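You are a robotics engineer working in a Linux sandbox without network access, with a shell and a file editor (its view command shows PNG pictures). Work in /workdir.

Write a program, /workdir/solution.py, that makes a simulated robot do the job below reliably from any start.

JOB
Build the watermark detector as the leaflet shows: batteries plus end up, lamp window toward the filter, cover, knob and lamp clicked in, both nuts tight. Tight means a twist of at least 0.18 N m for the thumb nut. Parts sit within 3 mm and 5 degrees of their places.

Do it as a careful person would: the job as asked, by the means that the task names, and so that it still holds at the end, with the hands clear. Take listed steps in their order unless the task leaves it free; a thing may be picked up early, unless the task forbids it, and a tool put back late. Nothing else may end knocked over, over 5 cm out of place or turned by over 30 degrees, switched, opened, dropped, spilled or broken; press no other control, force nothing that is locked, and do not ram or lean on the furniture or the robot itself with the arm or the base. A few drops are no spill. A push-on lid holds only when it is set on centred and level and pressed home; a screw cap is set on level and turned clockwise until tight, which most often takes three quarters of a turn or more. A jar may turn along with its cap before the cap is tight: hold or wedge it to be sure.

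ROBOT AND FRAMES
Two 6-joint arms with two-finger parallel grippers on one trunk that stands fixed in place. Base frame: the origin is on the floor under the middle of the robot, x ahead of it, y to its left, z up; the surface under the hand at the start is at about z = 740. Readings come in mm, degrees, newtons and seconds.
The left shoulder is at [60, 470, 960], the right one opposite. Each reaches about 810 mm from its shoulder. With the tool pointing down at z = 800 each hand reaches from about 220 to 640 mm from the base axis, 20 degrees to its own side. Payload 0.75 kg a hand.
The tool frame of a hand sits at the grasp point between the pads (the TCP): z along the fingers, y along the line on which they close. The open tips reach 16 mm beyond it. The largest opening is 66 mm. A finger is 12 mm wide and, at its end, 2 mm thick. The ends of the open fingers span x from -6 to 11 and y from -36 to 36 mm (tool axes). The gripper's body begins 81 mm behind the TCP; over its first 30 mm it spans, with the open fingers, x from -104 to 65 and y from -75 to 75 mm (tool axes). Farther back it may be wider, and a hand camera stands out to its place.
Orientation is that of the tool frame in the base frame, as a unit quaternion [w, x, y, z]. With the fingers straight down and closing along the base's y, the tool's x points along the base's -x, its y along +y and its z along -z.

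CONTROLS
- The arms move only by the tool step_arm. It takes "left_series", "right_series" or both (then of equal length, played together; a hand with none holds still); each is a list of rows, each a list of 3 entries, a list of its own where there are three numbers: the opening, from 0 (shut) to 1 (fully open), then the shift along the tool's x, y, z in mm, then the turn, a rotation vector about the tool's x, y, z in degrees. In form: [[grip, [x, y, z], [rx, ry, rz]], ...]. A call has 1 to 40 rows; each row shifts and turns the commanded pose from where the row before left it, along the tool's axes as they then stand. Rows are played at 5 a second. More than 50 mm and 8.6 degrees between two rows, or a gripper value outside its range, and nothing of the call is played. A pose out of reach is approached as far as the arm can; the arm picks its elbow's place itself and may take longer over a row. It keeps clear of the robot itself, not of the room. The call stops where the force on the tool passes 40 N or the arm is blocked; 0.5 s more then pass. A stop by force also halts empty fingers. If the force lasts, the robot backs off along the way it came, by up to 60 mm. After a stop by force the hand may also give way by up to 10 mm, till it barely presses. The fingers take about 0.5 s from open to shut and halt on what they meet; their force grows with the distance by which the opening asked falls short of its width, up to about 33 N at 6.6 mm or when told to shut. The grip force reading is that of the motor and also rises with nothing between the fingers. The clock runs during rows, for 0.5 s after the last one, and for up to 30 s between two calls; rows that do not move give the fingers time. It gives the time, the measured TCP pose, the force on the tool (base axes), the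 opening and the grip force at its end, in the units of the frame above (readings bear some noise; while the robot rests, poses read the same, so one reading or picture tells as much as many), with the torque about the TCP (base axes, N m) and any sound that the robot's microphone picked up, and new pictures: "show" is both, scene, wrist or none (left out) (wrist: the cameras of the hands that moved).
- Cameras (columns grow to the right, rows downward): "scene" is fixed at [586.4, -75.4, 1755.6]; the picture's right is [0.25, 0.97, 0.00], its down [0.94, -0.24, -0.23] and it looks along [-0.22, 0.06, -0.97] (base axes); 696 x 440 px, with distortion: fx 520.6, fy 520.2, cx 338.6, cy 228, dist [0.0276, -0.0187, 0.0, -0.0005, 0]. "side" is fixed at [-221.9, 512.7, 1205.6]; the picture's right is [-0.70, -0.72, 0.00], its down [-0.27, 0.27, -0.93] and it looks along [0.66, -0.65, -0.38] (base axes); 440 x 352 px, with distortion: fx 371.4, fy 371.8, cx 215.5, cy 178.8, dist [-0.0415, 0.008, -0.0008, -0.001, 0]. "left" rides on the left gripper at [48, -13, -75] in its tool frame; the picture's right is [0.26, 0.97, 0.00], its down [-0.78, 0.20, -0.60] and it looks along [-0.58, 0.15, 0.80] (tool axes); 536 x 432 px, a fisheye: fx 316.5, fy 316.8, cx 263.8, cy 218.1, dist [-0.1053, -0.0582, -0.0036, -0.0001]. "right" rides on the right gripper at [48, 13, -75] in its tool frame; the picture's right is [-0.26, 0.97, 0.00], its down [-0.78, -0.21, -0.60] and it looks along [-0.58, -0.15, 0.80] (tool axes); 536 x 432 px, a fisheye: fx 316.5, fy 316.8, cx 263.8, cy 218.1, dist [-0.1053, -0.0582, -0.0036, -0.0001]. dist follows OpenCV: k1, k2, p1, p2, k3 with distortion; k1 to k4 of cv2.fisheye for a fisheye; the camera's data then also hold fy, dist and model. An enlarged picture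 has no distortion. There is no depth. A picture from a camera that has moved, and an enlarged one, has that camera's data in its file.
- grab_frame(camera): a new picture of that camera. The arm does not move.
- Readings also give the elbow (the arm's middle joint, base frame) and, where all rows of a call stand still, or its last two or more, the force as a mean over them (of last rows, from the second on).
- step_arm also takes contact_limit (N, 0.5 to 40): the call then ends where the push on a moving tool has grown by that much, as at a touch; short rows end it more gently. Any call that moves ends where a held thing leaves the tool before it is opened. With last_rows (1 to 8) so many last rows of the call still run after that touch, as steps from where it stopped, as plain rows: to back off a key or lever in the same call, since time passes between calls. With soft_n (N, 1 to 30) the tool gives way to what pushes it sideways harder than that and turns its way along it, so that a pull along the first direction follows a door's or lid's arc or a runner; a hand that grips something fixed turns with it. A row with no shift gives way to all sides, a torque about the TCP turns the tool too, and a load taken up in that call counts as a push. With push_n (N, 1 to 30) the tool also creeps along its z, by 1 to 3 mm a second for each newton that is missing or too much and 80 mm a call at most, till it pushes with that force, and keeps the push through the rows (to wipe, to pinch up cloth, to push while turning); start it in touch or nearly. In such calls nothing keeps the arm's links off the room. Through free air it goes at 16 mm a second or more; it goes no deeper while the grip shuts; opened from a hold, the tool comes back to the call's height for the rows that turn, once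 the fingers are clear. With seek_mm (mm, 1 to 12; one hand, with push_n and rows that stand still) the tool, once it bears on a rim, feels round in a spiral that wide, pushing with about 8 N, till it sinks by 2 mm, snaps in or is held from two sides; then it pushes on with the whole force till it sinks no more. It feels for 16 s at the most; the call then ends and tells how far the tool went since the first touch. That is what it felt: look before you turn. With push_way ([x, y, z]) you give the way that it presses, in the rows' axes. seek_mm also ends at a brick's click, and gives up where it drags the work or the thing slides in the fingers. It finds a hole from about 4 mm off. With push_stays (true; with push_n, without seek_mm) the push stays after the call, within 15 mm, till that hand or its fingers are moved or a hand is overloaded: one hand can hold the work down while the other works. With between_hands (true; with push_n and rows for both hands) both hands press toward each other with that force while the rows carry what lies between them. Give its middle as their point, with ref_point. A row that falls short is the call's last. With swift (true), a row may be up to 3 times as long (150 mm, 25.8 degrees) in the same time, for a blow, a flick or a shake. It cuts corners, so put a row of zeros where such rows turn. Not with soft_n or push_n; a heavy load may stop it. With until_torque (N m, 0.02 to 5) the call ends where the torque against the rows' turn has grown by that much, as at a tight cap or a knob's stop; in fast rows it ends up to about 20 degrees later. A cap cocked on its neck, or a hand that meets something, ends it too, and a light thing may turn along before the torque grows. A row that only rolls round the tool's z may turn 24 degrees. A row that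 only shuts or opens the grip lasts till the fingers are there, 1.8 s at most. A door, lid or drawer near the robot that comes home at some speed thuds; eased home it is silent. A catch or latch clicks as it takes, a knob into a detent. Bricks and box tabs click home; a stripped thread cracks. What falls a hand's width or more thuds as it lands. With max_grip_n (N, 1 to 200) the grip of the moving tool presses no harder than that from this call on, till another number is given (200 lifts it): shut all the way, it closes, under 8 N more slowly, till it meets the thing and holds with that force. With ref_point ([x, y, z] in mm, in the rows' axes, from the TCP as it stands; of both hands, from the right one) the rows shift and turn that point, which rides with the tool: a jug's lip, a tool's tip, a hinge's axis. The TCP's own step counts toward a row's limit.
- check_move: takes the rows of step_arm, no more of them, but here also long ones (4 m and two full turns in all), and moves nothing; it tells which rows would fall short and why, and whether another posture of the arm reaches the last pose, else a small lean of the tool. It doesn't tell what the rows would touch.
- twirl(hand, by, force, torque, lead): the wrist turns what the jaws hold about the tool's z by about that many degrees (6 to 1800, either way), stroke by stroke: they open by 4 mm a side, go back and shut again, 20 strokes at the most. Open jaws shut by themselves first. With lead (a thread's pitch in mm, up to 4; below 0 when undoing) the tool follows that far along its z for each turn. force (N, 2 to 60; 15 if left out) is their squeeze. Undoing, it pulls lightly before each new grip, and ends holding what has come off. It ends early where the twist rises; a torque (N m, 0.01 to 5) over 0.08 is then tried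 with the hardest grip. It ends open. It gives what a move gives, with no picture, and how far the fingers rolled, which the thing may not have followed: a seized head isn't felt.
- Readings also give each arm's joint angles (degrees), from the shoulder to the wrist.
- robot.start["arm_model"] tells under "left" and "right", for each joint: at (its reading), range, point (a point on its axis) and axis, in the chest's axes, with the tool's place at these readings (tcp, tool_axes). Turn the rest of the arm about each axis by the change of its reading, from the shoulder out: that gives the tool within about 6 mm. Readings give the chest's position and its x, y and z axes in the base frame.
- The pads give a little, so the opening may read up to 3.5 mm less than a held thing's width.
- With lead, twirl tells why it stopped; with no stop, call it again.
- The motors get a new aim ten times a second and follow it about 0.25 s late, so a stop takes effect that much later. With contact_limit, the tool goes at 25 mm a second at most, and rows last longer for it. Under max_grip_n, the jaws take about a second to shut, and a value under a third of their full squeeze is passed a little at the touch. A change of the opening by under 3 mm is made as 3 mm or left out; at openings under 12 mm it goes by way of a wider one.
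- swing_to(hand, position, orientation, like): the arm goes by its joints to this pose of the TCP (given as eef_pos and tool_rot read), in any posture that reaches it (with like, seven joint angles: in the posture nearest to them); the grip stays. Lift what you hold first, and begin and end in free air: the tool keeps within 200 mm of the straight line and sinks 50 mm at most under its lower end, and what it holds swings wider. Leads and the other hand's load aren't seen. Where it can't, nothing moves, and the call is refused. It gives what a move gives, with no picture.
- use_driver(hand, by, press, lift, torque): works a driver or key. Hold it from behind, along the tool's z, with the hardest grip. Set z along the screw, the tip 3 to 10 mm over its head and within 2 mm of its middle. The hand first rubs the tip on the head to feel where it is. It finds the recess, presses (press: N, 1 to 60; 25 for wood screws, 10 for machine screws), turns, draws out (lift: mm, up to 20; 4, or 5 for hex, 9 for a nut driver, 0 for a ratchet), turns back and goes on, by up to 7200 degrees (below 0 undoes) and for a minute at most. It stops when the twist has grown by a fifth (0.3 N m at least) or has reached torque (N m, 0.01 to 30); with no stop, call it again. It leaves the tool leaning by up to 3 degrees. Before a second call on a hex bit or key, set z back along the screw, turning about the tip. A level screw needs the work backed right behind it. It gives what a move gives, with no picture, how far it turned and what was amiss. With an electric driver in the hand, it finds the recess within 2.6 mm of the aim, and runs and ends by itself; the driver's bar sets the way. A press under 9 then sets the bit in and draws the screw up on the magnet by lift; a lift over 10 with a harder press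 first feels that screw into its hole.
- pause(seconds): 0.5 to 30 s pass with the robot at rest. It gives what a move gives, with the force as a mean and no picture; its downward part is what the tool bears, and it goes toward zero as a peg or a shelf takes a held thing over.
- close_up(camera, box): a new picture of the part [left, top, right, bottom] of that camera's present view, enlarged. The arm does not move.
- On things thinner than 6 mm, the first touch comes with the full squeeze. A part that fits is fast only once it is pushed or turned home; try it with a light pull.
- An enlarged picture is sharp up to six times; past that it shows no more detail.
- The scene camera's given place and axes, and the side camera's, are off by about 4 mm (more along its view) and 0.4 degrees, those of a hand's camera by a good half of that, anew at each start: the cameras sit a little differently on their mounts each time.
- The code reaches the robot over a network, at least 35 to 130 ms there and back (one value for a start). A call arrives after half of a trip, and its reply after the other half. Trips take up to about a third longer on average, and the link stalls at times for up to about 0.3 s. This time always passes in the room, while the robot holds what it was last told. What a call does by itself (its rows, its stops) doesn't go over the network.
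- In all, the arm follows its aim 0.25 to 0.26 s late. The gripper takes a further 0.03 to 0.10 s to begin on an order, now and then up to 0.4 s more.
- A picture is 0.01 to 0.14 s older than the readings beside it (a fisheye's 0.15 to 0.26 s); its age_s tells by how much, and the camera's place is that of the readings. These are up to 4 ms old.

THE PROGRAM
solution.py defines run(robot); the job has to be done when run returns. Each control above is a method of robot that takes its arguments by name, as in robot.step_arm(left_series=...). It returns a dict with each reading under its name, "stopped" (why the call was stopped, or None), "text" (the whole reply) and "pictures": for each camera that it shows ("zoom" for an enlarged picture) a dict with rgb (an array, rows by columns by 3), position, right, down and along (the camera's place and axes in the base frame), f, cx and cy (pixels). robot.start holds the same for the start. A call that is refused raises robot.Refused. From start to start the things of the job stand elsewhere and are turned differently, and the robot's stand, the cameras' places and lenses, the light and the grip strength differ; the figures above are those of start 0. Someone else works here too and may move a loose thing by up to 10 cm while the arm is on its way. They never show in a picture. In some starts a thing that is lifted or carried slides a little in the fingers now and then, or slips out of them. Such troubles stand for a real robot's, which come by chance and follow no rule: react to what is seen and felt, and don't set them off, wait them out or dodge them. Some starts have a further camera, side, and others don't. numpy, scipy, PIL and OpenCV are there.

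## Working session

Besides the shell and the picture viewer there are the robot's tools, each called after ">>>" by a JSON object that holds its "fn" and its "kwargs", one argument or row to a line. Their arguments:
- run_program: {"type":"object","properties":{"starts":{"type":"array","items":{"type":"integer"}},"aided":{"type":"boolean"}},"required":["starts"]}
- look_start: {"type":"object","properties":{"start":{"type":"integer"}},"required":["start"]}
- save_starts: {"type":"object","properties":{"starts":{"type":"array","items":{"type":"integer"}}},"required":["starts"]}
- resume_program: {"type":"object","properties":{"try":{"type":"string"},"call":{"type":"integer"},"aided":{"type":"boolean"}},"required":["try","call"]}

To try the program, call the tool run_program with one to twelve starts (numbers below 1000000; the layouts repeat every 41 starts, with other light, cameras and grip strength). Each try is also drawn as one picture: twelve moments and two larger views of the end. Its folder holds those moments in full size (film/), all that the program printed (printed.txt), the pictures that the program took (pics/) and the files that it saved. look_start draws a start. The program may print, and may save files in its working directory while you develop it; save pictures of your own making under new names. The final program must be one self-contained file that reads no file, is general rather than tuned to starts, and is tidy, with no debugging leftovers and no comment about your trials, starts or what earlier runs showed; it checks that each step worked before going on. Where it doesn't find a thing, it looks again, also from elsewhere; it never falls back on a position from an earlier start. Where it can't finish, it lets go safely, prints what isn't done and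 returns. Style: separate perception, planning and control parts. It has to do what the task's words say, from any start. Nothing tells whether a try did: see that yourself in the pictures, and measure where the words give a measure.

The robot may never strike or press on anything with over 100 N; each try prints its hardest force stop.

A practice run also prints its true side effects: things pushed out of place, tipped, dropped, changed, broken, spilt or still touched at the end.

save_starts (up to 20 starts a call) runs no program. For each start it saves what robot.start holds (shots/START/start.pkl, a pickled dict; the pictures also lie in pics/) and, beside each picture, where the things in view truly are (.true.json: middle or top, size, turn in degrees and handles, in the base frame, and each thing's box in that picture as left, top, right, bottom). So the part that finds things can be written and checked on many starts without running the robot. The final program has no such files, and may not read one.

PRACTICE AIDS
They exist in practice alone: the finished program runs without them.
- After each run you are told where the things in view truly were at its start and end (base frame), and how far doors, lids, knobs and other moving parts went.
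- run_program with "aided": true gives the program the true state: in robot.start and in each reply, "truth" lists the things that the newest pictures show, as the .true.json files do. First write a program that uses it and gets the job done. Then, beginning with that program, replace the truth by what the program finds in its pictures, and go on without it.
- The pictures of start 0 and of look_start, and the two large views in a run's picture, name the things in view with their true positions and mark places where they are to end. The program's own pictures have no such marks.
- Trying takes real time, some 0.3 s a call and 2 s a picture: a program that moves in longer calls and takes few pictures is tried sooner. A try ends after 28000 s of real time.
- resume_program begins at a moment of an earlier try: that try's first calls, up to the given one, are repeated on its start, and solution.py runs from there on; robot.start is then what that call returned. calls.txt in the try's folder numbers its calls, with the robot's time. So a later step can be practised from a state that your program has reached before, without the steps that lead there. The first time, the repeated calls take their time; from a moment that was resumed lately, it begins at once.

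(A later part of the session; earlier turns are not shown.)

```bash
        """Sets an open hand round the nut on a stud. Returns the arm and the span of its strokes."""
        planner = Planner(self.scene)
        strokes = {arm: planner.stroke(side, socket) for side, arm in self.arms.items()}
        arm = min(strokes, key=lambda arm: strokes[arm][0] + arm.parked)
        cost, tool, span = strokes[arm]
        if cost == np.inf:
            raise Trouble("no hand can turn the nut")
        arm.opening = NUT_OPENING
        tool = inverse(self.scene.case.pose()) @ tool
        self.travel(arm, shift(z=36) @ self.scene.case.pose() @ tool)
        self.watch(arm, self.scene.case)
        arm.glide(shift(z=2) @ self.scene.case.pose() @ tool)
        return arm, span

    def turn_nut(self, nut, socket, angle, torque=None):
        """Turns a nut clockwise by an angle, stroke by stroke. Returns how far, and whether it met the torque."""
        arm, span = self.go_to_nut(socket)
        start, end = span if angle > 0 else span[::-1]
        pace = 2 if torque == TIGHT_TORQUE else 15
        turned, met = 0.0, False
        for _ in range(45):
            self.look(arm, nut)
            goal = arm.hand.pose()
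            goal[:3, 3] = (self.scene.case.pose() @ socket.at(socket.seat + 5 + TIP))[:3, 3]
            self.reach(arm, goal)
            arm.relax()
            arm.set_fingers(0)
            if abs(arm.gap - NUT.size[0]) > 5:
                raise Trouble("the fingers missed the nut")
            rolled, met = arm.roll(min(angle - turned, end - arm.command[5], 40 * pace * np.sign(angle), key=abs), pace, torque)
            turned, met = turned + rolled, met or torque == TIGHT_TORQUE and arm.twist() > torque
            arm.set_fingers(NUT_OPENING)
            if met or abs(turned) > abs(angle) - 15:
                break
            arm.roll(start - arm.command[5], 23)
        arm.rise(36)
        return turned, met
EOF
rm src/h_job.py
cat > src/i_job.py <<'EOF'
# ======================================================================================
# The job
# ======================================================================================

ATTEMPTS = 7
STUDS = [socket for socket in SOCKETS if socket.kind is NUT]


class Job:
    """Builds the detector step by step, and takes up a step anew where it went wrong."""

    def __init__(self, robot):
        self.robot, self.scene = robot, Scene()
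        self.tracker, self.eyes = self.scene.tracker, Eyes(robot, self.scene)
        self.hands = Hands(robot, self.scene, self.eyes)
        self.fitted, self.nut_heights, self.tight = {}, {}, False

    def open_sockets(self):
        return [socket for socket in SOCKETS if socket not in self.fitted]

    def survey(self):
        for arm in self.hands.arms.values():
            self.hands.park(arm)
        missing = self.eyes.survey([socket.kind for socket in self.open_sockets()])
        if CASE in missing:
            raise Trouble("the case is not in sight")

    def free_hand(self, arm):
        """Gets a hand empty and into free air, whatever it was doing."""
        part = self.hands.held(arm)
        arm.relax()
        if part and arm.gap > 3:
            arm.rise(30)
            self.hands.look(arm, part)
            self.hands.set_down(arm)
            return
        if part:
            self.scene.dropped.add(part.kind)
            self.tracker.remove(part)
        elif arm.opening == 0:
            arm.set_fingers(opening_for(arm.gap, RELEASE_ROOM))
        arm.rise(np.clip(TABLE + 150 - arm.hand.pose()[2, 3], 0, 90))

    def attempt(self, step, *arguments):
        """Does a step; after a trouble it frees the hands, looks over the table and tries again."""
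        for attempt in range(ATTEMPTS):
            try:
                for arm in self.hands.arms.values():
                    if attempt and not arm.parked:
                        self.free_hand(arm)
                if self.scene.stale:
                    self.survey()
                return step(*arguments)
            except Trouble as trouble:
                print(f"trouble: {trouble}")
                self.scene.stale = True
        raise Trouble("a step failed too often")

    def calibrate(self):
        for arm in self.hands.arms.values():
            self.hands.calibrate(arm)

    def relocate(self, route, socket=None, shunned=None):
        arm = self.hands.take(route)
        self.hands.lift(arm)
        self.hands.set_down(arm, socket, shunned)
        if self.scene.stale:
            self.survey()

    def make_room(self):
        """Slides the case to where the arms reach its open sockets, after clearing its way."""
        for _ in SOCKETS:
            planner = Planner(self.scene, self.scene.case)
            step, in_way = planner.station(self.open_sockets() or STUDS)
            if step is None or not step.any():
                return
            if not in_way:
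                return self.hands.slide_case(step)
            swept = planner.swept_by(self.scene.case.pose(), step)
            route = next(filter(None, (Planner(self.scene, part).route(part, None, swept) for part in in_way)), None)
            if route is None:
                raise Trouble("the case's way cannot be cleared")
            self.relocate(route, None, swept)

    def gather(self):
        """Brings far parts nearer while the case is still low enough to reach over."""
        for socket in self.open_sockets():
            for part in self.scene.loose_parts():
                if part.kind is socket.kind and part.kind is not FILTER and part in self.scene.things:
                    route = Planner(self.scene, part).route(part, socket)
                    if route and not route.direct and lean_of(route.grasp.tool) > 25:
                        self.relocate(route, socket)

    def unblock(self, part):
        """Moves the nearest neighbour away from a part that no hand can take."""
        def distance(other):
            return np.linalg.norm(other.middle() - part.middle()) - other.kind.radius

        around = fill(np.zeros_like(self.scene.table), ring(110, 16) + part.middle()[:2], 1, CELL)
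        for other in sorted(self.scene.loose_parts(), key=distance):
            route = other is not part and distance(other) < 110 and Planner(self.scene, other).route(other, None, around)
            if route:
                return self.relocate(route, None, around)
        raise Trouble(f"no hand can take the {part.kind.name}")

    def find_window(self, lamp):
        for bearing in sorted(wrap(yaw_of(lamp.pose()) + np.array([90, -90])), key=abs, reverse=True):
            if not lamp.front_known:
                self.hands.inspect(lamp, bearing)

    def fetch(self, socket):
        """Gets a part into a hand in such a way that it can be fitted. Returns the arm and the part's seat."""
        for _ in range(7):
            parts = [part for part in self.scene.loose_parts() if part.kind is socket.kind]
            if not parts:
                raise Trouble(f"the {socket.kind.name} is not in sight")
            if not Planner(self.scene).fitting_grasps(socket):
                self.make_room()
            if socket.kind is LAMP:
                self.find_window(parts[0])
            routes = filter(None, (Planner(self.scene, part).route(part, socket) for part in parts))
            route = min(routes, key=lambda route: route.cost, default=None)
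            if route is None:
                self.unblock(parts[0])
            elif not route.direct:
                self.relocate(route, socket)
            else:
                arm = self.hands.take(route)
                self.hands.lift(arm)
                cost, seat = Planner(self.scene, route.part).entry(arm.side, self.hands.grasp_on(arm), socket)
                if cost < np.inf:
                    return arm, seat
                self.hands.set_down(arm, socket)
        raise Trouble(f"the {socket.kind.name} cannot be taken as it must be held")

    def accept(self, part, socket, height):
        """Counts a part as fitted, and lets it ride on the case."""
        level = self.scene.case.pose() @ upright(*part.local[:2, 3], yaw_of(part.local), height)
        self.tracker.attach(part, self.scene.case, [0.5, 0.5, 0.2, 0.3, 0.3, 0.5], level)
        self.fitted[socket] = part

    def confirm(self, arm, part, socket, height):
        """Checks that a part that has been let go sits in its socket, if need be from other sides."""
        seen = part in self.hands.look(arm, part)
        for bearing in (180, 120, -120):
            if not (seen and self.scene.is_seated(part, socket, height)):
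                seen = self.hands.inspect(part, bearing)
        if not (seen and self.scene.is_seated(part, socket, height)):
            self.tracker.remove(part)
            raise Trouble(f"the {part.kind.name} does not sit in its place")
        self.accept(part, socket, height)

    def fit(self, socket):
        arm, seat = self.fetch(socket)
        part, arm.clicks, height = self.hands.held(arm), 0, socket.seat
        self.hands.enter(arm, socket, seat)
        if socket.kind is NUT:
            self.hands.lower(arm, self.scene.case.pose() @ shift(z=THREAD_START - socket.seat) @ seat)
            turned, _ = arm.roll(np.clip(150 - arm.command[5], 0, 120), 12, SNUG_TORQUE)
            height = self.nut_heights[socket] = THREAD_START - THREAD_PITCH * turned / 360
        else:
            self.hands.push_home(arm, socket, seat)
        self.hands.release(arm, self.scene.case, RELEASE_ROOM)
        self.confirm(arm, part, socket, height)

    def screw(self, socket, depth, torque=None):
        """Screws a nut down by a depth, or till it meets a torque. Returns whether it did."""
        nut = self.fitted[socket]
        turned, met = self.hands.turn_nut(nut, socket, 360 * depth / THREAD_PITCH, torque)
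        self.nut_heights[socket] -= THREAD_PITCH * turned / 360
        return met

    def run_down(self, socket):
        """Screws a nut down to just above the bridge; pressed at one end alone, the bridge would tip."""
        self.screw(socket, self.nut_heights[socket] - socket.seat - 0.3, SNUG_TORQUE)

    def tighten(self):
        """Draws the nuts snug and then tight, by turns."""
        first, second = STUDS
        for socket in (second, first):
            self.screw(socket, 3, SNUG_TORQUE)
        if not all([self.screw(socket, 1.5, TIGHT_TORQUE) for socket in (first, second, first)][1:]):
            raise Trouble("a nut does not get tight")
        self.tight = True

    def build(self):
        self.hands.fold_up()
        for step in (self.calibrate, self.make_room, self.gather):
            self.attempt(step)
        for socket in SOCKETS:
            self.attempt(self.fit, socket)
            if socket in STUDS:
                self.attempt(self.run_down, socket)
        self.attempt(self.tighten)

    def finish(self):
        """Lets go of everything, takes the hands clear and tells what is not done."""
        for arm in self.hands.arms.values():
            for _ in range(3):
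                try:
                    if not arm.parked:
                        self.free_hand(arm)
                        self.hands.park(arm)
                except Trouble as trouble:
                    print(f"trouble: {trouble}")
        undone = [f"fitting the {socket.kind.name}" for socket in self.open_sockets()] + ["tightening the nuts"] * (not self.tight)
        print("not done: " + ", ".join(undone) if undone else "the detector is built")


def run(robot):
    job = Job(robot)
    try:
        job.build()
    except (Trouble, robot.Refused) as trouble:
        print(f"giving up: {trouble}")
    job.finish()
EOF
python3 - <<'EOF'
import sys; sys.path.insert(0,'/workdir/dev')
from sub import *
sub('src/e_survey.py','    def chart(self','''    def is_seated(self, part, socket, height=None):
        """Whether a part is in a socket, with its foot on the seat or at a given height."""
        pose = inverse(self.case.pose() @ socket.at(height or socket.seat)) @ part.pose()
        twisted = not part.kind.is_round and abs(wrap(yaw_of(pose), 360 / part.kind.turns)) > 4
        return np.linalg.norm(pose[:3, 3]) < 2.8 and pose[2, 2] > np.cos(np.radians(5)) and not twisted

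    def chart(self''')
f='dev/trace.py'
between(f,'for n in list(vars(Job)):','_align=','''for c in (Job,Hands):
    for n in list(vars(c)):
        if not n.startswith('_') and n not in('look','held','travel','park','open_sockets','watch','grasp_on','attempt','accept','mind_table','build','reach','lift','grip','release','lower','confirm','go_to_nut','turn_nut','fetch'): traced(c,n)
def shown(cls,name,fmt):
    f=getattr(cls,name)
    def g(s,*a,**k):
        r=f(s,*a,**k); o=fmt(s,r,*a)
        if o: log(name,o)
        return r
    setattr(cls,name,g)
def terr(t):
    T=[x for x in Tr.truth if x['name']==t.kind.name]
    return '%.0f'%min(np.linalg.norm(x['centre']-t.middle()) for x in T) if T else ''
shown(Eyes,'glance',lambda s,r:r and 'GONE '+str([short(t.kind) for t in r]))
shown(Eyes,'survey',lambda s,r,*a:('MISSING '+str([short(k) for k in r]) if r else '')+' '.join('%s:%d:%s'%(short(t.kind),t.kind.way_of(t.pose()),terr(t)) for t in s.scene.loose_parts())+' ODD '+str([(x['name'],x['centre'],x['tilt']) for x in Tr.truth if x['tilt']>8 or any(x['name']==k.name for k in r)]))
shown(Arm,'roll',lambda s,r,*a:a[0]>0 and '%.0f of %.0f %s T %.2f gap %.1f'%(r[0],a[0],r[1],s.twist(),s.gap))
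shown(Job,'screw',lambda s,r,*a:'%s %s true %s'%(r,np.array(list(s.nut_heights.values())),[(x['centre'][2],x['tilt']) for x in Tr.truth if x['centre'][2]>820 and x['name'] in(NUT.name,BRIDGE.name)]))
Arm.force=property(lambda s:np.array(s.reply[s.side+'_ft_force']))
''')
sub(f,"    if isinstance(a,Grasp)","    if isinstance(a,Route): return '%s %s %s direct%d'%(a.side,short(a.part.kind),desc(a.grasp),a.direct)\n    if isinstance(a,Grasp)")
sub(f,"if focus and focus is not case:","o+=' seen%d'%len(r)\n    if focus and focus is not case:")
sub(f,"for n in ('fit','enter','lower','make_room','screw','press_home'):","for n in ('fit','make_room','run_down','tighten','free_hand','survey'):")
sub(f,"    if os.path.exists('/workdir/dev/KEEP'): save('look%04d'%Tr.calls,(s.tracker,hand,focus,picture))\n","    save('look%04d'%Tr.calls,(s.scene,hand,focus,picture,Tr.truth))\n")
sub(f,"class Spy:","def true_pose(x): return upright(x['centre'][0],x['centre'][1],x['yaw'],x['foot_top_z'][0])\nclass Spy:") if 'def true_pose' not in open('dev/draw.py').read()+open(f).read() else None
EOF
cat dev/t4.py; python3 dev/build.py dev/trace.py
```

```text
from t2 import *
def true_scene(s):
    st=pickle.load(open(f'/workdir/shots/{s}/start.pkl','rb')); p=st['pictures']['scene']; sc=Scene(); tr=sc.tracker
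    f=Finder(tr,View(p,Frame(None,campose(p))),None); L=f.top.leaflet_pose()
    if L is None: print('NO LEAFLET')
    else: tr.add(Thing(LEAFLET,None,L),on_table(4,1))
    for x in truth(s):
        if x['name'] in KINDS: tr.add(Thing(KINDS[x['name']],None,true_pose(x)),on_table(1,1))
    if s==11: tr.things[0].local=upright(615,-24,-88,TABLE)
    sc.case=sc.of_kind(CASE)[0]; sc.chart(f); tp=[x for x in truth(s) if x['name']=='title plate']
    y=int((tp[0]['centre'][1]-90 if tp else 500)-MAP_CORNER[1]); sc.ground[270:,:y]=TABLE; sc.ground[270:int(tp[0]['centre'][0]+70) if tp else 0]=TABLE
    for t in sc.loose_parts(): cv2.circle(sc.ground,tuple((t.middle()[:2]-MAP_CORNER).astype(int)[::-1]),60,TABLE,-1)
    return sc
def simulate(s):
    sc=true_scene(s); o=f'{s}: '; t0=time.time(); n=0
    def carry(pl,side,g,a,b):
        if pl.path(side,PARKED[side],a@g.tool,66,np.zeros((0,3))) is None: return '[NOPATH1]'
        return '[NOPATH2]' if pl.path(side,a@g.tool,b@g.tool,g.width,apply(inverse(g.tool),skin_of(part.kind))) is None else ''
    pl=Planner(sc,sc.case); step,way=pl.station(SOCKETS)
    if step is None: return o+'NO STATION'
    if step.any():
        sw=pl.swept_by(sc.case.pose(),step); o+=f'slide {step} '
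        for part in way:
            pl=Planner(sc,part); r=pl.route(part,None,sw)
            if r is None: o+=f'CANT CLEAR {part.kind.name} '; continue
            part.local=pl.set_down(part.kind,r[1],r[2],[],sw); o+=f'clear {part.kind.name.split()[-1]} '
        pl=Planner(sc,sc.case); P=sc.case.pose(); pk=pl.picks(CASE,shift(*step)@P,pl.picks(CASE,P))
        o+='NOGRASP ' if not pk else '(%s %.0f w%.0f) '%(pk[0][1][0],lean_of(pk[0][2].tool),pk[0][2].width); sc.case.local=shift(*step)@P
    for so in SOCKETS:
        o+=so.kind.name.split()[-1][:4]+':'
        for k in range(4):
            R=[(r,p) for p in sc.loose_parts() if p.kind is so.kind for r in [Planner(sc,p).route(p,so)] if r]
            if not R:
                for p in sc.loose_parts():
                    if p.kind is so.kind:
                        pl=Planner(sc,p); o+='FAIL(%d'%len(pl.picks(p.kind,p.pose()))
                        for pp in pl.placed:
                            pl.obstacles=Obstacles(sc.ground,[q for q in pl.placed if q is not pp])
                            if pl.picks(p.kind,p.pose()): o+=' '+pp[0].name
                        o+=')'
                break
            (c,side,g),part=min(R,key=lambda x:x[0][0]); pl=Planner(sc,part); o+=side[0].upper()+('%.0f'%lean_of(g.tool) if lean_of(g.tool)>1 else '')
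            if c<10:
                seat=pl.entry(side,g,so)[1]; o+=carry(pl,side,g,part.pose(),sc.case.pose()@seat); part.parent=sc.case; part.local=seat; break
            P=pl.set_down(part.kind,side,g,sorted(pl.fitting_grasps(so),key=lambda x:x[0])); o+=carry(pl,side,g,part.pose(),P); part.local=P; n+=1
        o+=' '
    return o+' n=%d %.0fs'%(n,time.time()-t0)
if __name__=='__main__':
    from multiprocessing import Pool
    cv2.setNumThreads(1)
    for o in Pool(2).imap(simulate,[int(a) for a in sys.argv[1:]] or range(40)): print(o,flush=True)
2316 lines
```

```bash
cd /workdir && ls && wc -l src/* dev/*.py
```

```text
dev
pics
runs
shots
solution.py
src
start0
view
    82 src/a_geometry.py
    57 src/b_kinematics.py
   293 src/c_models.py
   381 src/d_tracking.py
   356 src/e_survey.py
   308 src/f_planning.py
   212 src/g_control.py
   262 src/h_skills.py
   216 src/i_job.py
    28 dev/arm1.py
    24 dev/ba1.py
    34 dev/base0.py
     6 dev/build.py
    17 dev/col1.py
     9 dev/draw.py
    14 dev/err1.py
    16 dev/err3.py
    30 dev/exp.py
    23 dev/fing1.py
    27 dev/fing2.py
    47 dev/fing3.py
   123 dev/fit0.py
    42 dev/geo1.py
    20 dev/geo2.py
    30 dev/kinfit.py
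     6 dev/lag1.py
     6 dev/lag2.py
    12 dev/lag3.py
    17 dev/lag4.py
    15 dev/lag5.py
     7 dev/lag6.py
     7 dev/lib.py
    18 dev/lib2.py
    29 dev/measure1.py
    11 dev/montage.py
    11 dev/plot.py
     4 dev/sub.py
     9 dev/t1.py
    29 dev/t2.py
    28 dev/t3.py
    51 dev/t4.py
    11 dev/t5.py
    15 dev/t6.py
   137 dev/trace.py
     7 dev/truth.py
     4 dev/v1.py
  3091 total
```

```bash
cd /workdir && cat src/a_geometry.py src/b_kinematics.py src/c_models.py
```

```text
"""Builds the watermark detector with two soft arms, guided by edge models of its parts.

Lengths are in mm and angles in degrees. A pose is a 4 x 4 matrix, and a thing's own frame
has its origin in the middle of its foot, with z up.
"""
import functools
import itertools
from dataclasses import dataclass

import cv2
import numpy as np
from scipy.spatial import ConvexHull
from scipy.spatial.transform import Rotation

# ======================================================================================
# Geometry
# ======================================================================================


def unit(v):
    v = np.asarray(v, float)
    return v / np.maximum(np.linalg.norm(v, axis=-1, keepdims=True), 1e-9)


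def wrap(angle, period=360.0):
    return (angle + period / 2) % period - period / 2


def shift(x=0.0, y=0.0, z=0.0):
    pose = np.eye(4)
    pose[:3, 3] = x, y, z
    return pose


def turn(x=0.0, y=0.0, z=0.0):
    """The pose that turns by a rotation vector."""
    pose = np.eye(4)
    pose[:3, :3] = cv2.Rodrigues(np.radians([float(x), float(y), float(z)]))[0]
    return pose


def pose_of(six):
    """A pose from a shift and a rotation vector."""
    pose = turn(*six[3:])
    pose[:3, 3] = six[:3]
    return pose


def six_of(pose):
    """The shift and the rotation vector of a pose."""
    return np.r_[pose[:3, 3], np.degrees(cv2.Rodrigues(pose[:3, :3].copy())[0].ravel())]


def inverse(pose):
    back = np.eye(4)
    back[:3, :3] = pose[:3, :3].T
    back[:3, 3] = -pose[:3, :3].T @ pose[:3, 3]
    return back


def apply(pose, points):
    return np.asarray(points, float) @ pose[:3, :3].T + pose[:3, 3]


def yaw_of(pose):
    return np.degrees(np.arctan2(pose[1, 0], pose[0, 0]))


def lean_of(pose):
    """The angle between a pose's z axis and the vertical line."""
    return np.degrees(np.arccos(min(1.0, abs(pose[2, 2]))))


def upright(x, y, yaw, z):
    return pose_of([x, y, z, 0.0, 0.0, yaw])


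def ring(radius, count):
    angles = np.arange(count) * 2 * np.pi / count
    return radius * np.c_[np.cos(angles), np.sin(angles)]


# ======================================================================================
# The robot's build
# ======================================================================================

SIDES = ("left", "right")
SHOULDER = {"left": np.array([60.0, 470.0, 960.0]), "right": np.array([60.0, -470.0, 960.0])}
UPPER_ARM, ELBOW_OFFSET, FOREARM, HAND = 300.0, 59.55, 300.0, 199.9
JOINT_LOW = np.array([-175.0, -104.0, 14.0, -175.0, 12.0, -175.0])
JOINT_HIGH = np.array([175.0, 70.0, 178.0, 175.0, 126.0, 175.0])
FULL_GAP = 66.0
TIP = 16.0


def joint_frames(side, q):
    """The frames of the six joints and of the tool."""
    waist = shift(*SHOULDER[side]) @ turn(z=q[0])
    shoulder = waist @ turn(y=q[1])
    elbow = shoulder @ pose_of([ELBOW_OFFSET, 0, UPPER_ARM, 0, q[2], 0])
    forearm = elbow @ pose_of([0, 0, FOREARM, 0, 0, q[3]])
    wrist = forearm @ turn(y=q[4])
    roll = wrist @ turn(z=q[5])
    return waist, shoulder, elbow, forearm, wrist, roll, roll @ shift(z=HAND)


def tool_pose(side, q):
    return joint_frames(side, q)[-1]


def jacobian(side, q):
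    """The tool's shift (mm) and turn (degrees) in base axes for a degree of each joint."""
    frames = joint_frames(side, q)
    axes = np.array([frame[:3, k] for frame, k in zip(frames, (2, 1, 1, 2, 1, 2))])
    levers = frames[-1][:3, 3] - np.array([frame[:3, 3] for frame in frames[:6]])
    return np.r_[np.radians(np.cross(axes, levers)).T, axes.T]


def joint_angles(side, pose):
    """The joint angles for a tool pose; the elbow is straight where it is too far."""
    wrist = pose[:3, 3] - HAND * pose[:3, 2] - SHOULDER[side]
    upper = np.hypot(UPPER_ARM, ELBOW_OFFSET)
    bend = np.arccos(np.clip((wrist @ wrist - upper**2 - FOREARM**2) / (2 * upper * FOREARM), -1, 1))
    slope = np.arctan2(np.hypot(*wrist[:2]), wrist[2])
    slope -= np.arctan2(FOREARM * np.sin(bend), upper + FOREARM * np.cos(bend))
    offset = np.arctan2(ELBOW_OFFSET, UPPER_ARM)
    arm = np.degrees([np.arctan2(wrist[1], wrist[0]), slope - offset, bend + offset])
    rest = (turn(z=arm[0]) @ turn(y=arm[1] + arm[2])).T @ pose
    return np.r_[arm, np.degrees([np.arctan2(rest[1, 2], rest[0, 2]),
                                  np.arccos(np.clip(rest[2, 2], -1, 1)),
                                  np.arctan2(rest[2, 1], -rest[2, 0])])]


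def joint_margin(side, pose):
    """How far the tightest joint is from its limit; below zero the pose is out of reach."""
    q = joint_angles(side, pose)
    return (np.minimum(q - JOINT_LOW, JOINT_HIGH - q) * [1, 2.5, 1, 1, 1, 0.5]).min()


# ======================================================================================
# Models of the fingers and of the kit
# ======================================================================================

TABLE = 740.0
DECK = 32.0
SHAFT_TOP = 44.0
BRACKET_TOP = 56.0
STUD_TOP = 104.0


def rectangle(x0, x1, y0, y1):
    return [(x0, y0), (x1, y0), (x1, y1), (x0, y1)]


def centred(width, depth, x=0.0, y=0.0):
    return rectangle(x - width / 2, x + width / 2, y - depth / 2, y + depth / 2)


class Solid:
    """A convex body."""

    def __init__(self, corners):
        self.corners = np.array(corners, float)
        self.planes = np.unique(ConvexHull(self.corners).equations.round(5), axis=0)

    def holds(self, points, growth):
        return (points @ self.planes[:, :3].T + self.planes[:, 3] < growth).all(axis=-1)

    def hides(self, points, eye, growth):
        """Whether the body, grown a little, cuts the line from each point to the eye."""
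        near = points @ self.planes[:, :3].T + self.planes[:, 3] - growth
        far = self.planes[:, :3] @ eye + self.planes[:, 3] - growth
        crossing = near / np.where(abs(near - far) < 1e-9, 1e-9, near - far)
        enters = np.where(near > 0, np.where(far > 0, 2.0, crossing), 0.0).max(axis=1)
        leaves = np.where((near <= 0) & (far > 0), crossing, 1.0).min(axis=1)
        return enters < leaves


class Shape:
    """The edges, the bulk and the colours of a rigid thing."""

    def __init__(self, spacing=3.0):
        self.spacing = spacing
        self.points, self.tangents = [], []
        self.rods, self.solids, self.patches = [], [], []

    def line(self, start, end):
        start, end = np.array(start, float), np.array(end, float)
        count = max(2, round(np.linalg.norm(end - start) / self.spacing))
        self.points.append(np.linspace(start, end, count + 2)[1:-1])
        self.tangents.append(np.tile(unit(end - start), (count, 1)))
        return self

    def outline(self, corners, z):
        for k, corner in enumerate(corners):
            self.line((*corners[k - 1], z), (*corner, z))
        return self

    def circle(self, radius, z, x=0.0, y=0.0):
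        spokes = ring(1.0, max(10, round(2.4 * radius)))
        self.points.append(np.c_[spokes * radius + [x, y], np.full(len(spokes), z)])
        self.tangents.append(np.c_[-spokes[:, 1], spokes[:, 0], np.zeros(len(spokes))])
        return self

    def bulk(self, corners, low, high):
        self.solids.append(Solid([(*corner, z) for corner in corners for z in (low, high)]))
        return self

    def cage(self, corners, low, high):
        for corner in corners:
            self.line((*corner, low), (*corner, high))
        return self.outline(corners, low).outline(corners, high)

    def box(self, width, depth, height):
        return self.cage(centred(width, depth), 0, height).bulk(centred(width, depth), 0, height)

    def rod(self, radius, low, high, x=0.0, y=0.0):
        self.rods.append((np.array([x, y]), radius, np.arange(low + 2, high - 1.5, 2.5)))
        return self.bulk(ring(radius, 16) + [x, y], low, high)

    def paint(self, colour, normal, xs, ys, zs):
        self.patches.append((colour, np.array(normal, float), np.array(list(itertools.product(xs, ys, zs)), float)))
        return self

    def paint_box(self, colour, size):
        for axis, sign in itertools.product(range(3), (-1, 1)):
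            spans = [np.array([-0.38, 0.38]) * length for length in size]
            spans[axis] = np.array([sign * size[axis] / 2])
            self.paint(colour, sign * np.eye(3)[axis], spans[0], spans[1], spans[2] + size[2] / 2)
        return self

    def paint_round(self, colour, radius, zs):
        for x, y in ring(1.0, 12):
            self.paint(colour, (x, y, 0), [radius * x], [radius * y], zs)
        return self

    def edges(self, eye):
        """Points on the edges, and on the outlines of rods as an eye sees them, with tangents."""
        points, tangents = list(self.points), list(self.tangents)
        for middle, radius, heights in self.rods:
            toward = eye[:2] - middle
            spread = np.arccos(radius / max(radius, np.hypot(*toward)))
            for angle in np.arctan2(toward[1], toward[0]) + np.array([-spread, spread]):
                foot = middle + radius * np.array([np.cos(angle), np.sin(angle)])
                points.append(np.c_[np.tile(foot, (len(heights), 1)), heights])
                tangents.append(np.tile([0.0, 0.0, 1.0], (len(heights), 1)))
        return np.concatenate(points), np.concatenate(tangents)

    def corners(self):
        return np.concatenate([solid.corners for solid in self.solids])


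# Cross-sections of a finger: z, lowest and highest x, inner and outer y beyond half the gap.
FINGER_SECTIONS = np.array([[TIP, -0.8, 9.2, 0.0, 1.7], [-40.0, -20.6, 20.2, 5.4, 25.6],
                            [-50.0, -24.0, 33.0, 6.3, 30.0], [-81.0, -30.0, 36.0, 6.3, 42.0]])


def fingers_shape(gap):
    shape = Shape(spacing=2.0)
    for sign in (1, -1):
        sections = [[(x, sign * (gap / 2 + y), z) for x, y in rectangle(*spans)] for z, *spans in FINGER_SECTIONS]
        shape.solids += [Solid(lower + upper) for lower, upper in zip(sections, sections[1:])]
        tip, root = np.array(sections[:2])
        shape.line(tip[0], tip[1]).line(tip[1], tip[0])
        for corner in range(3):
            shape.line(tip[corner], 0.25 * tip[corner] + 0.75 * root[corner])
    return shape


def case_shape():
    shape = Shape(spacing=4.0).cage(centred(184, 119.8), 2, DECK).bulk(centred(184, 119.8), 2, DECK)
    shape.paint("blue", (0, 0, 1), (-86, -40, 82), (-48, 0, 48), [DECK])
    shape.circle(13.75, DECK, -66, 6).circle(13.75, DECK, -66, 36).rod(2.9, DECK, SHAFT_TOP, -66, -38)
    shape.outline(centred(45.6, 9.7, 22, 20), DECK).outline(centred(41.4, 21.7, 22, 42), DECK)
    for sign in (1, -1):
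        half = [(16.4, 23), (16.4, 26.2), (31.7, 26.2), (31.7, -26.2), (16.4, -26.2), (16.4, -23), (28.2, -23), (28.2, 23)]
        corners = np.array(half) * [sign, 1] + [22, -14]
        shape.cage(corners, DECK, BRACKET_TOP)
        for wall in ([0, 1, 2, 7], [2, 3, 6, 7], [3, 4, 5, 6]):
            shape.bulk(corners[wall], DECK - 1, BRACKET_TOP)
        shape.rod(2.9, DECK, STUD_TOP, 22 + 42 * sign, -14)
    return shape


def battery_shape():
    shape = Shape().rod(13, 0, 48).circle(13, 0).circle(13, 48).circle(3.2, 50)
    shape.paint_round("green", 13, (8, 30)).paint_round("yellow", 13, [42])
    return shape.paint("grey", (0, 0, 1), (-6, 6), (-6, 6), [48]).paint("grey", (0, 0, -1), (-6, 6), (-6, 6), [0])


def knob_shape():
    shape = Shape().rod(11, 0, 15.2).circle(10.9, 0.3).circle(10.9, 15.2).circle(3.5, 0)
    shape.paint("dark", (0, 0, 1), (-5, 5), (-5, 5), [16]).paint("dark", (0, 0, -1), (-5, 5), (-5, 5), [0])
    return shape.paint_round("dark", 11, [8])


def nut_shape():
    shape = Shape().rod(13.5, 3, 14).circle(13.5, 3).circle(13.6, 14).circle(3.1, 14)
    shape.circle(3.1, 0).circle(7, 0).bulk(ring(7, 12), 0, 3)
    shape.paint("brass", (0, 0, 1), (-6, 6), (-6, 6), [14]).paint("brass", (0, 0, -1), (-7, 7), (-7, 7), [3])
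    return shape.paint_round("brass", 13.5, [8])


def cover_shape():
    return Shape().box(34, 64, 40).outline(centred(29, 59), 0).paint_box("blue", (34, 64, 40))


def carrier_shape():
    shape = Shape().box(54, 44, 10).paint_box("red", (54, 44, 10))
    return shape.outline(centred(27, 32), 10)


def lamp_shape():
    shape = Shape().box(40, 20, 52).paint_box("pale", (40, 20, 52))
    shape.paint("yellow", (0, -1, 0), (-8, -3, 3, 8), [-10], (39, 42, 45))
    return shape.paint("pale", (0, 1, 0), (-8, -3, 3, 8), [10], (39, 42, 45))


def bridge_shape():
    shape = Shape().outline(centred(106, 44), 9).bulk(centred(106, 44), 0, 9)
    shape.paint("grey", (0, 0, 1), (-44, -24, 24, 44), (-14, 14), [9])
    return shape.circle(16.1, 9).circle(3.9, 9, 42).circle(3.9, 9, -42)


def leaflet_shape():
    shape = Shape(spacing=10.0)
    board = [(-210, 0, 1), (210, 0, 1), (210, 135, 265), (-210, 135, 265)]
    for k, corner in enumerate(board):
        shape.line(board[k - 1], corner)
    shape.solids.append(Solid(board + [(-210, 193, 0), (210, 193, 0)]))
    return shape


@dataclass(eq=False)
class Kind:
    """A sort of thing. It looks the same in `turns` turns about its z axis, and upside down if `plain`.

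    Fingers take it across its middle or at one of its `handles` (x, y, yaw, width), with their
    tips `grip_height` above its foot.
    """
    name: str
    size: tuple
    shape: Shape
    turns: int = 2
    grip_height: float = 2.5
    handles: tuple = ()
    plain: bool = False

    @property
    def is_round(self):
        return self.turns > 2

    @property
    def radius(self):
        return self.size[0] / 2 if self.is_round else np.hypot(*self.size[:2]) / 2

    @property
    def middle(self):
        return np.array([0.0, 0.0, self.size[2] / 2])

    def rests(self):
        """The ways in which it can lie on the origin: upright, upside down, and on its sides."""
        width, depth, height = self.size
        ways = [(height, turn()), (height, turn(x=180)), (depth, turn(x=90)), (width, turn(y=90)),
                (depth, turn(x=-90)), (width, turn(y=-90))]
        return [shift(z=tall / 2) @ way @ shift(*-self.middle) for tall, way in ways]

    def distinct_rests(self):
        """Those of its rests that can be told apart."""
        rests = self.rests()[:{1: 6, 2: 4}.get(self.turns, 3)]
        return rests[:1] + rests[2:] if self.plain else rests

    def way_of(self, pose):
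        """The number of the rest that a pose is nearest to."""
        return int(np.argmax([rest[2, :3] @ pose[2, :3] for rest in self.rests()]))

    def flips(self, pose):
        """A pose, and those after half a turn about each axis through the middle."""
        return [pose @ shift(*self.middle) @ way @ shift(*-self.middle)
                for way in (turn(), turn(z=180), turn(x=180), turn(y=180))]

    def twins(self, pose):
        return [pose @ turn(z=360 * k / self.turns) for k in range(self.turns)]


def plain_box(name, colour, size, grip_height):
    return Kind(name, size, Shape().box(*size).paint_box(colour, size), grip_height=grip_height, plain=True)


CASE = Kind("detector case", (184, 120, DECK), case_shape(), turns=1, grip_height=35,
            handles=((-2, -14, 0, 53), (46, -14, 0, 53), (-14.5, -14, 90, 17), (58.5, -14, 90, 17)))
BATTERY = Kind("battery", (26, 26, 50), battery_shape(), turns=24, grip_height=27)
KNOB = Kind("dimmer knob", (22, 22, 16), knob_shape(), turns=24, grip_height=4)
COVER = Kind("battery cover", (34, 64, 40), cover_shape(), grip_height=16)
ANVIL = plain_box("anvil plate", "dark", (54, 44, 12), grip_height=3)
CARRIER = Kind("stamp carrier", (54, 44, 10), carrier_shape())
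BLOCK = plain_box("acrylic block", "clear", (54, 44, 28), grip_height=9)
FILTER = plain_box("orange filter", "orange", (44, 8, 62), grip_height=44)
LAMP = Kind("plug-in lamp", (40, 20, 52), lamp_shape(), turns=1, grip_height=30)
BRIDGE = Kind("pressure bridge", (106, 44, 9), bridge_shape(), handles=((34.5, 0, 90, 37), (-34.5, 0, 90, 37)))
NUT = Kind("thumb nut", (27, 27, 14), nut_shape(), turns=24, grip_height=4.5)
STAND = Kind("filter stand", (60, 32, 16), Shape().box(60, 32, 16))
LEAFLET = Kind("leaflet", (420, 193, 265), leaflet_shape(), turns=1)
TABLE_TOP = Kind("table", (2000, 2000, TABLE), Shape().bulk(centred(2000, 2000), 0, TABLE))
STAND_FLOOR = 4.0
LEAFLET_SLOPE = 265 / 135
THREAD_PITCH, THREAD_START = 1.0, 97.3


@dataclass(eq=False)
class Socket:
    """A part's place on the case: its foot meets the mouth at `mouth` and is home at `seat`."""
    kind: Kind
    x: float
    y: float
    mouth: float
    seat: float
    clicks: bool = False

    def at(self, height):
        return shift(self.x, self.y, height)


# The steps of the leaflet, in its order.
SOCKETS = [
    Socket(BATTERY, -66, 36, DECK, 18), Socket(BATTERY, -66, 6, DECK, 18),
    Socket(KNOB, -66, -38, SHAFT_TOP, DECK, clicks=True), Socket(COVER, -66, 21, 66, DECK, clicks=True),
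    Socket(ANVIL, 22, -14, BRACKET_TOP, DECK), Socket(CARRIER, 22, -14, BRACKET_TOP, 44),
    Socket(BLOCK, 22, -14, BRACKET_TOP, 54), Socket(FILTER, 22, 20, DECK, 18),
    Socket(LAMP, 22, 42, DECK, 18, clicks=True), Socket(BRIDGE, 22, -14, STUD_TOP, 82),
    Socket(NUT, -20, -14, STUD_TOP, 91), Socket(NUT, 64, -14, STUD_TOP, 91),
]
```

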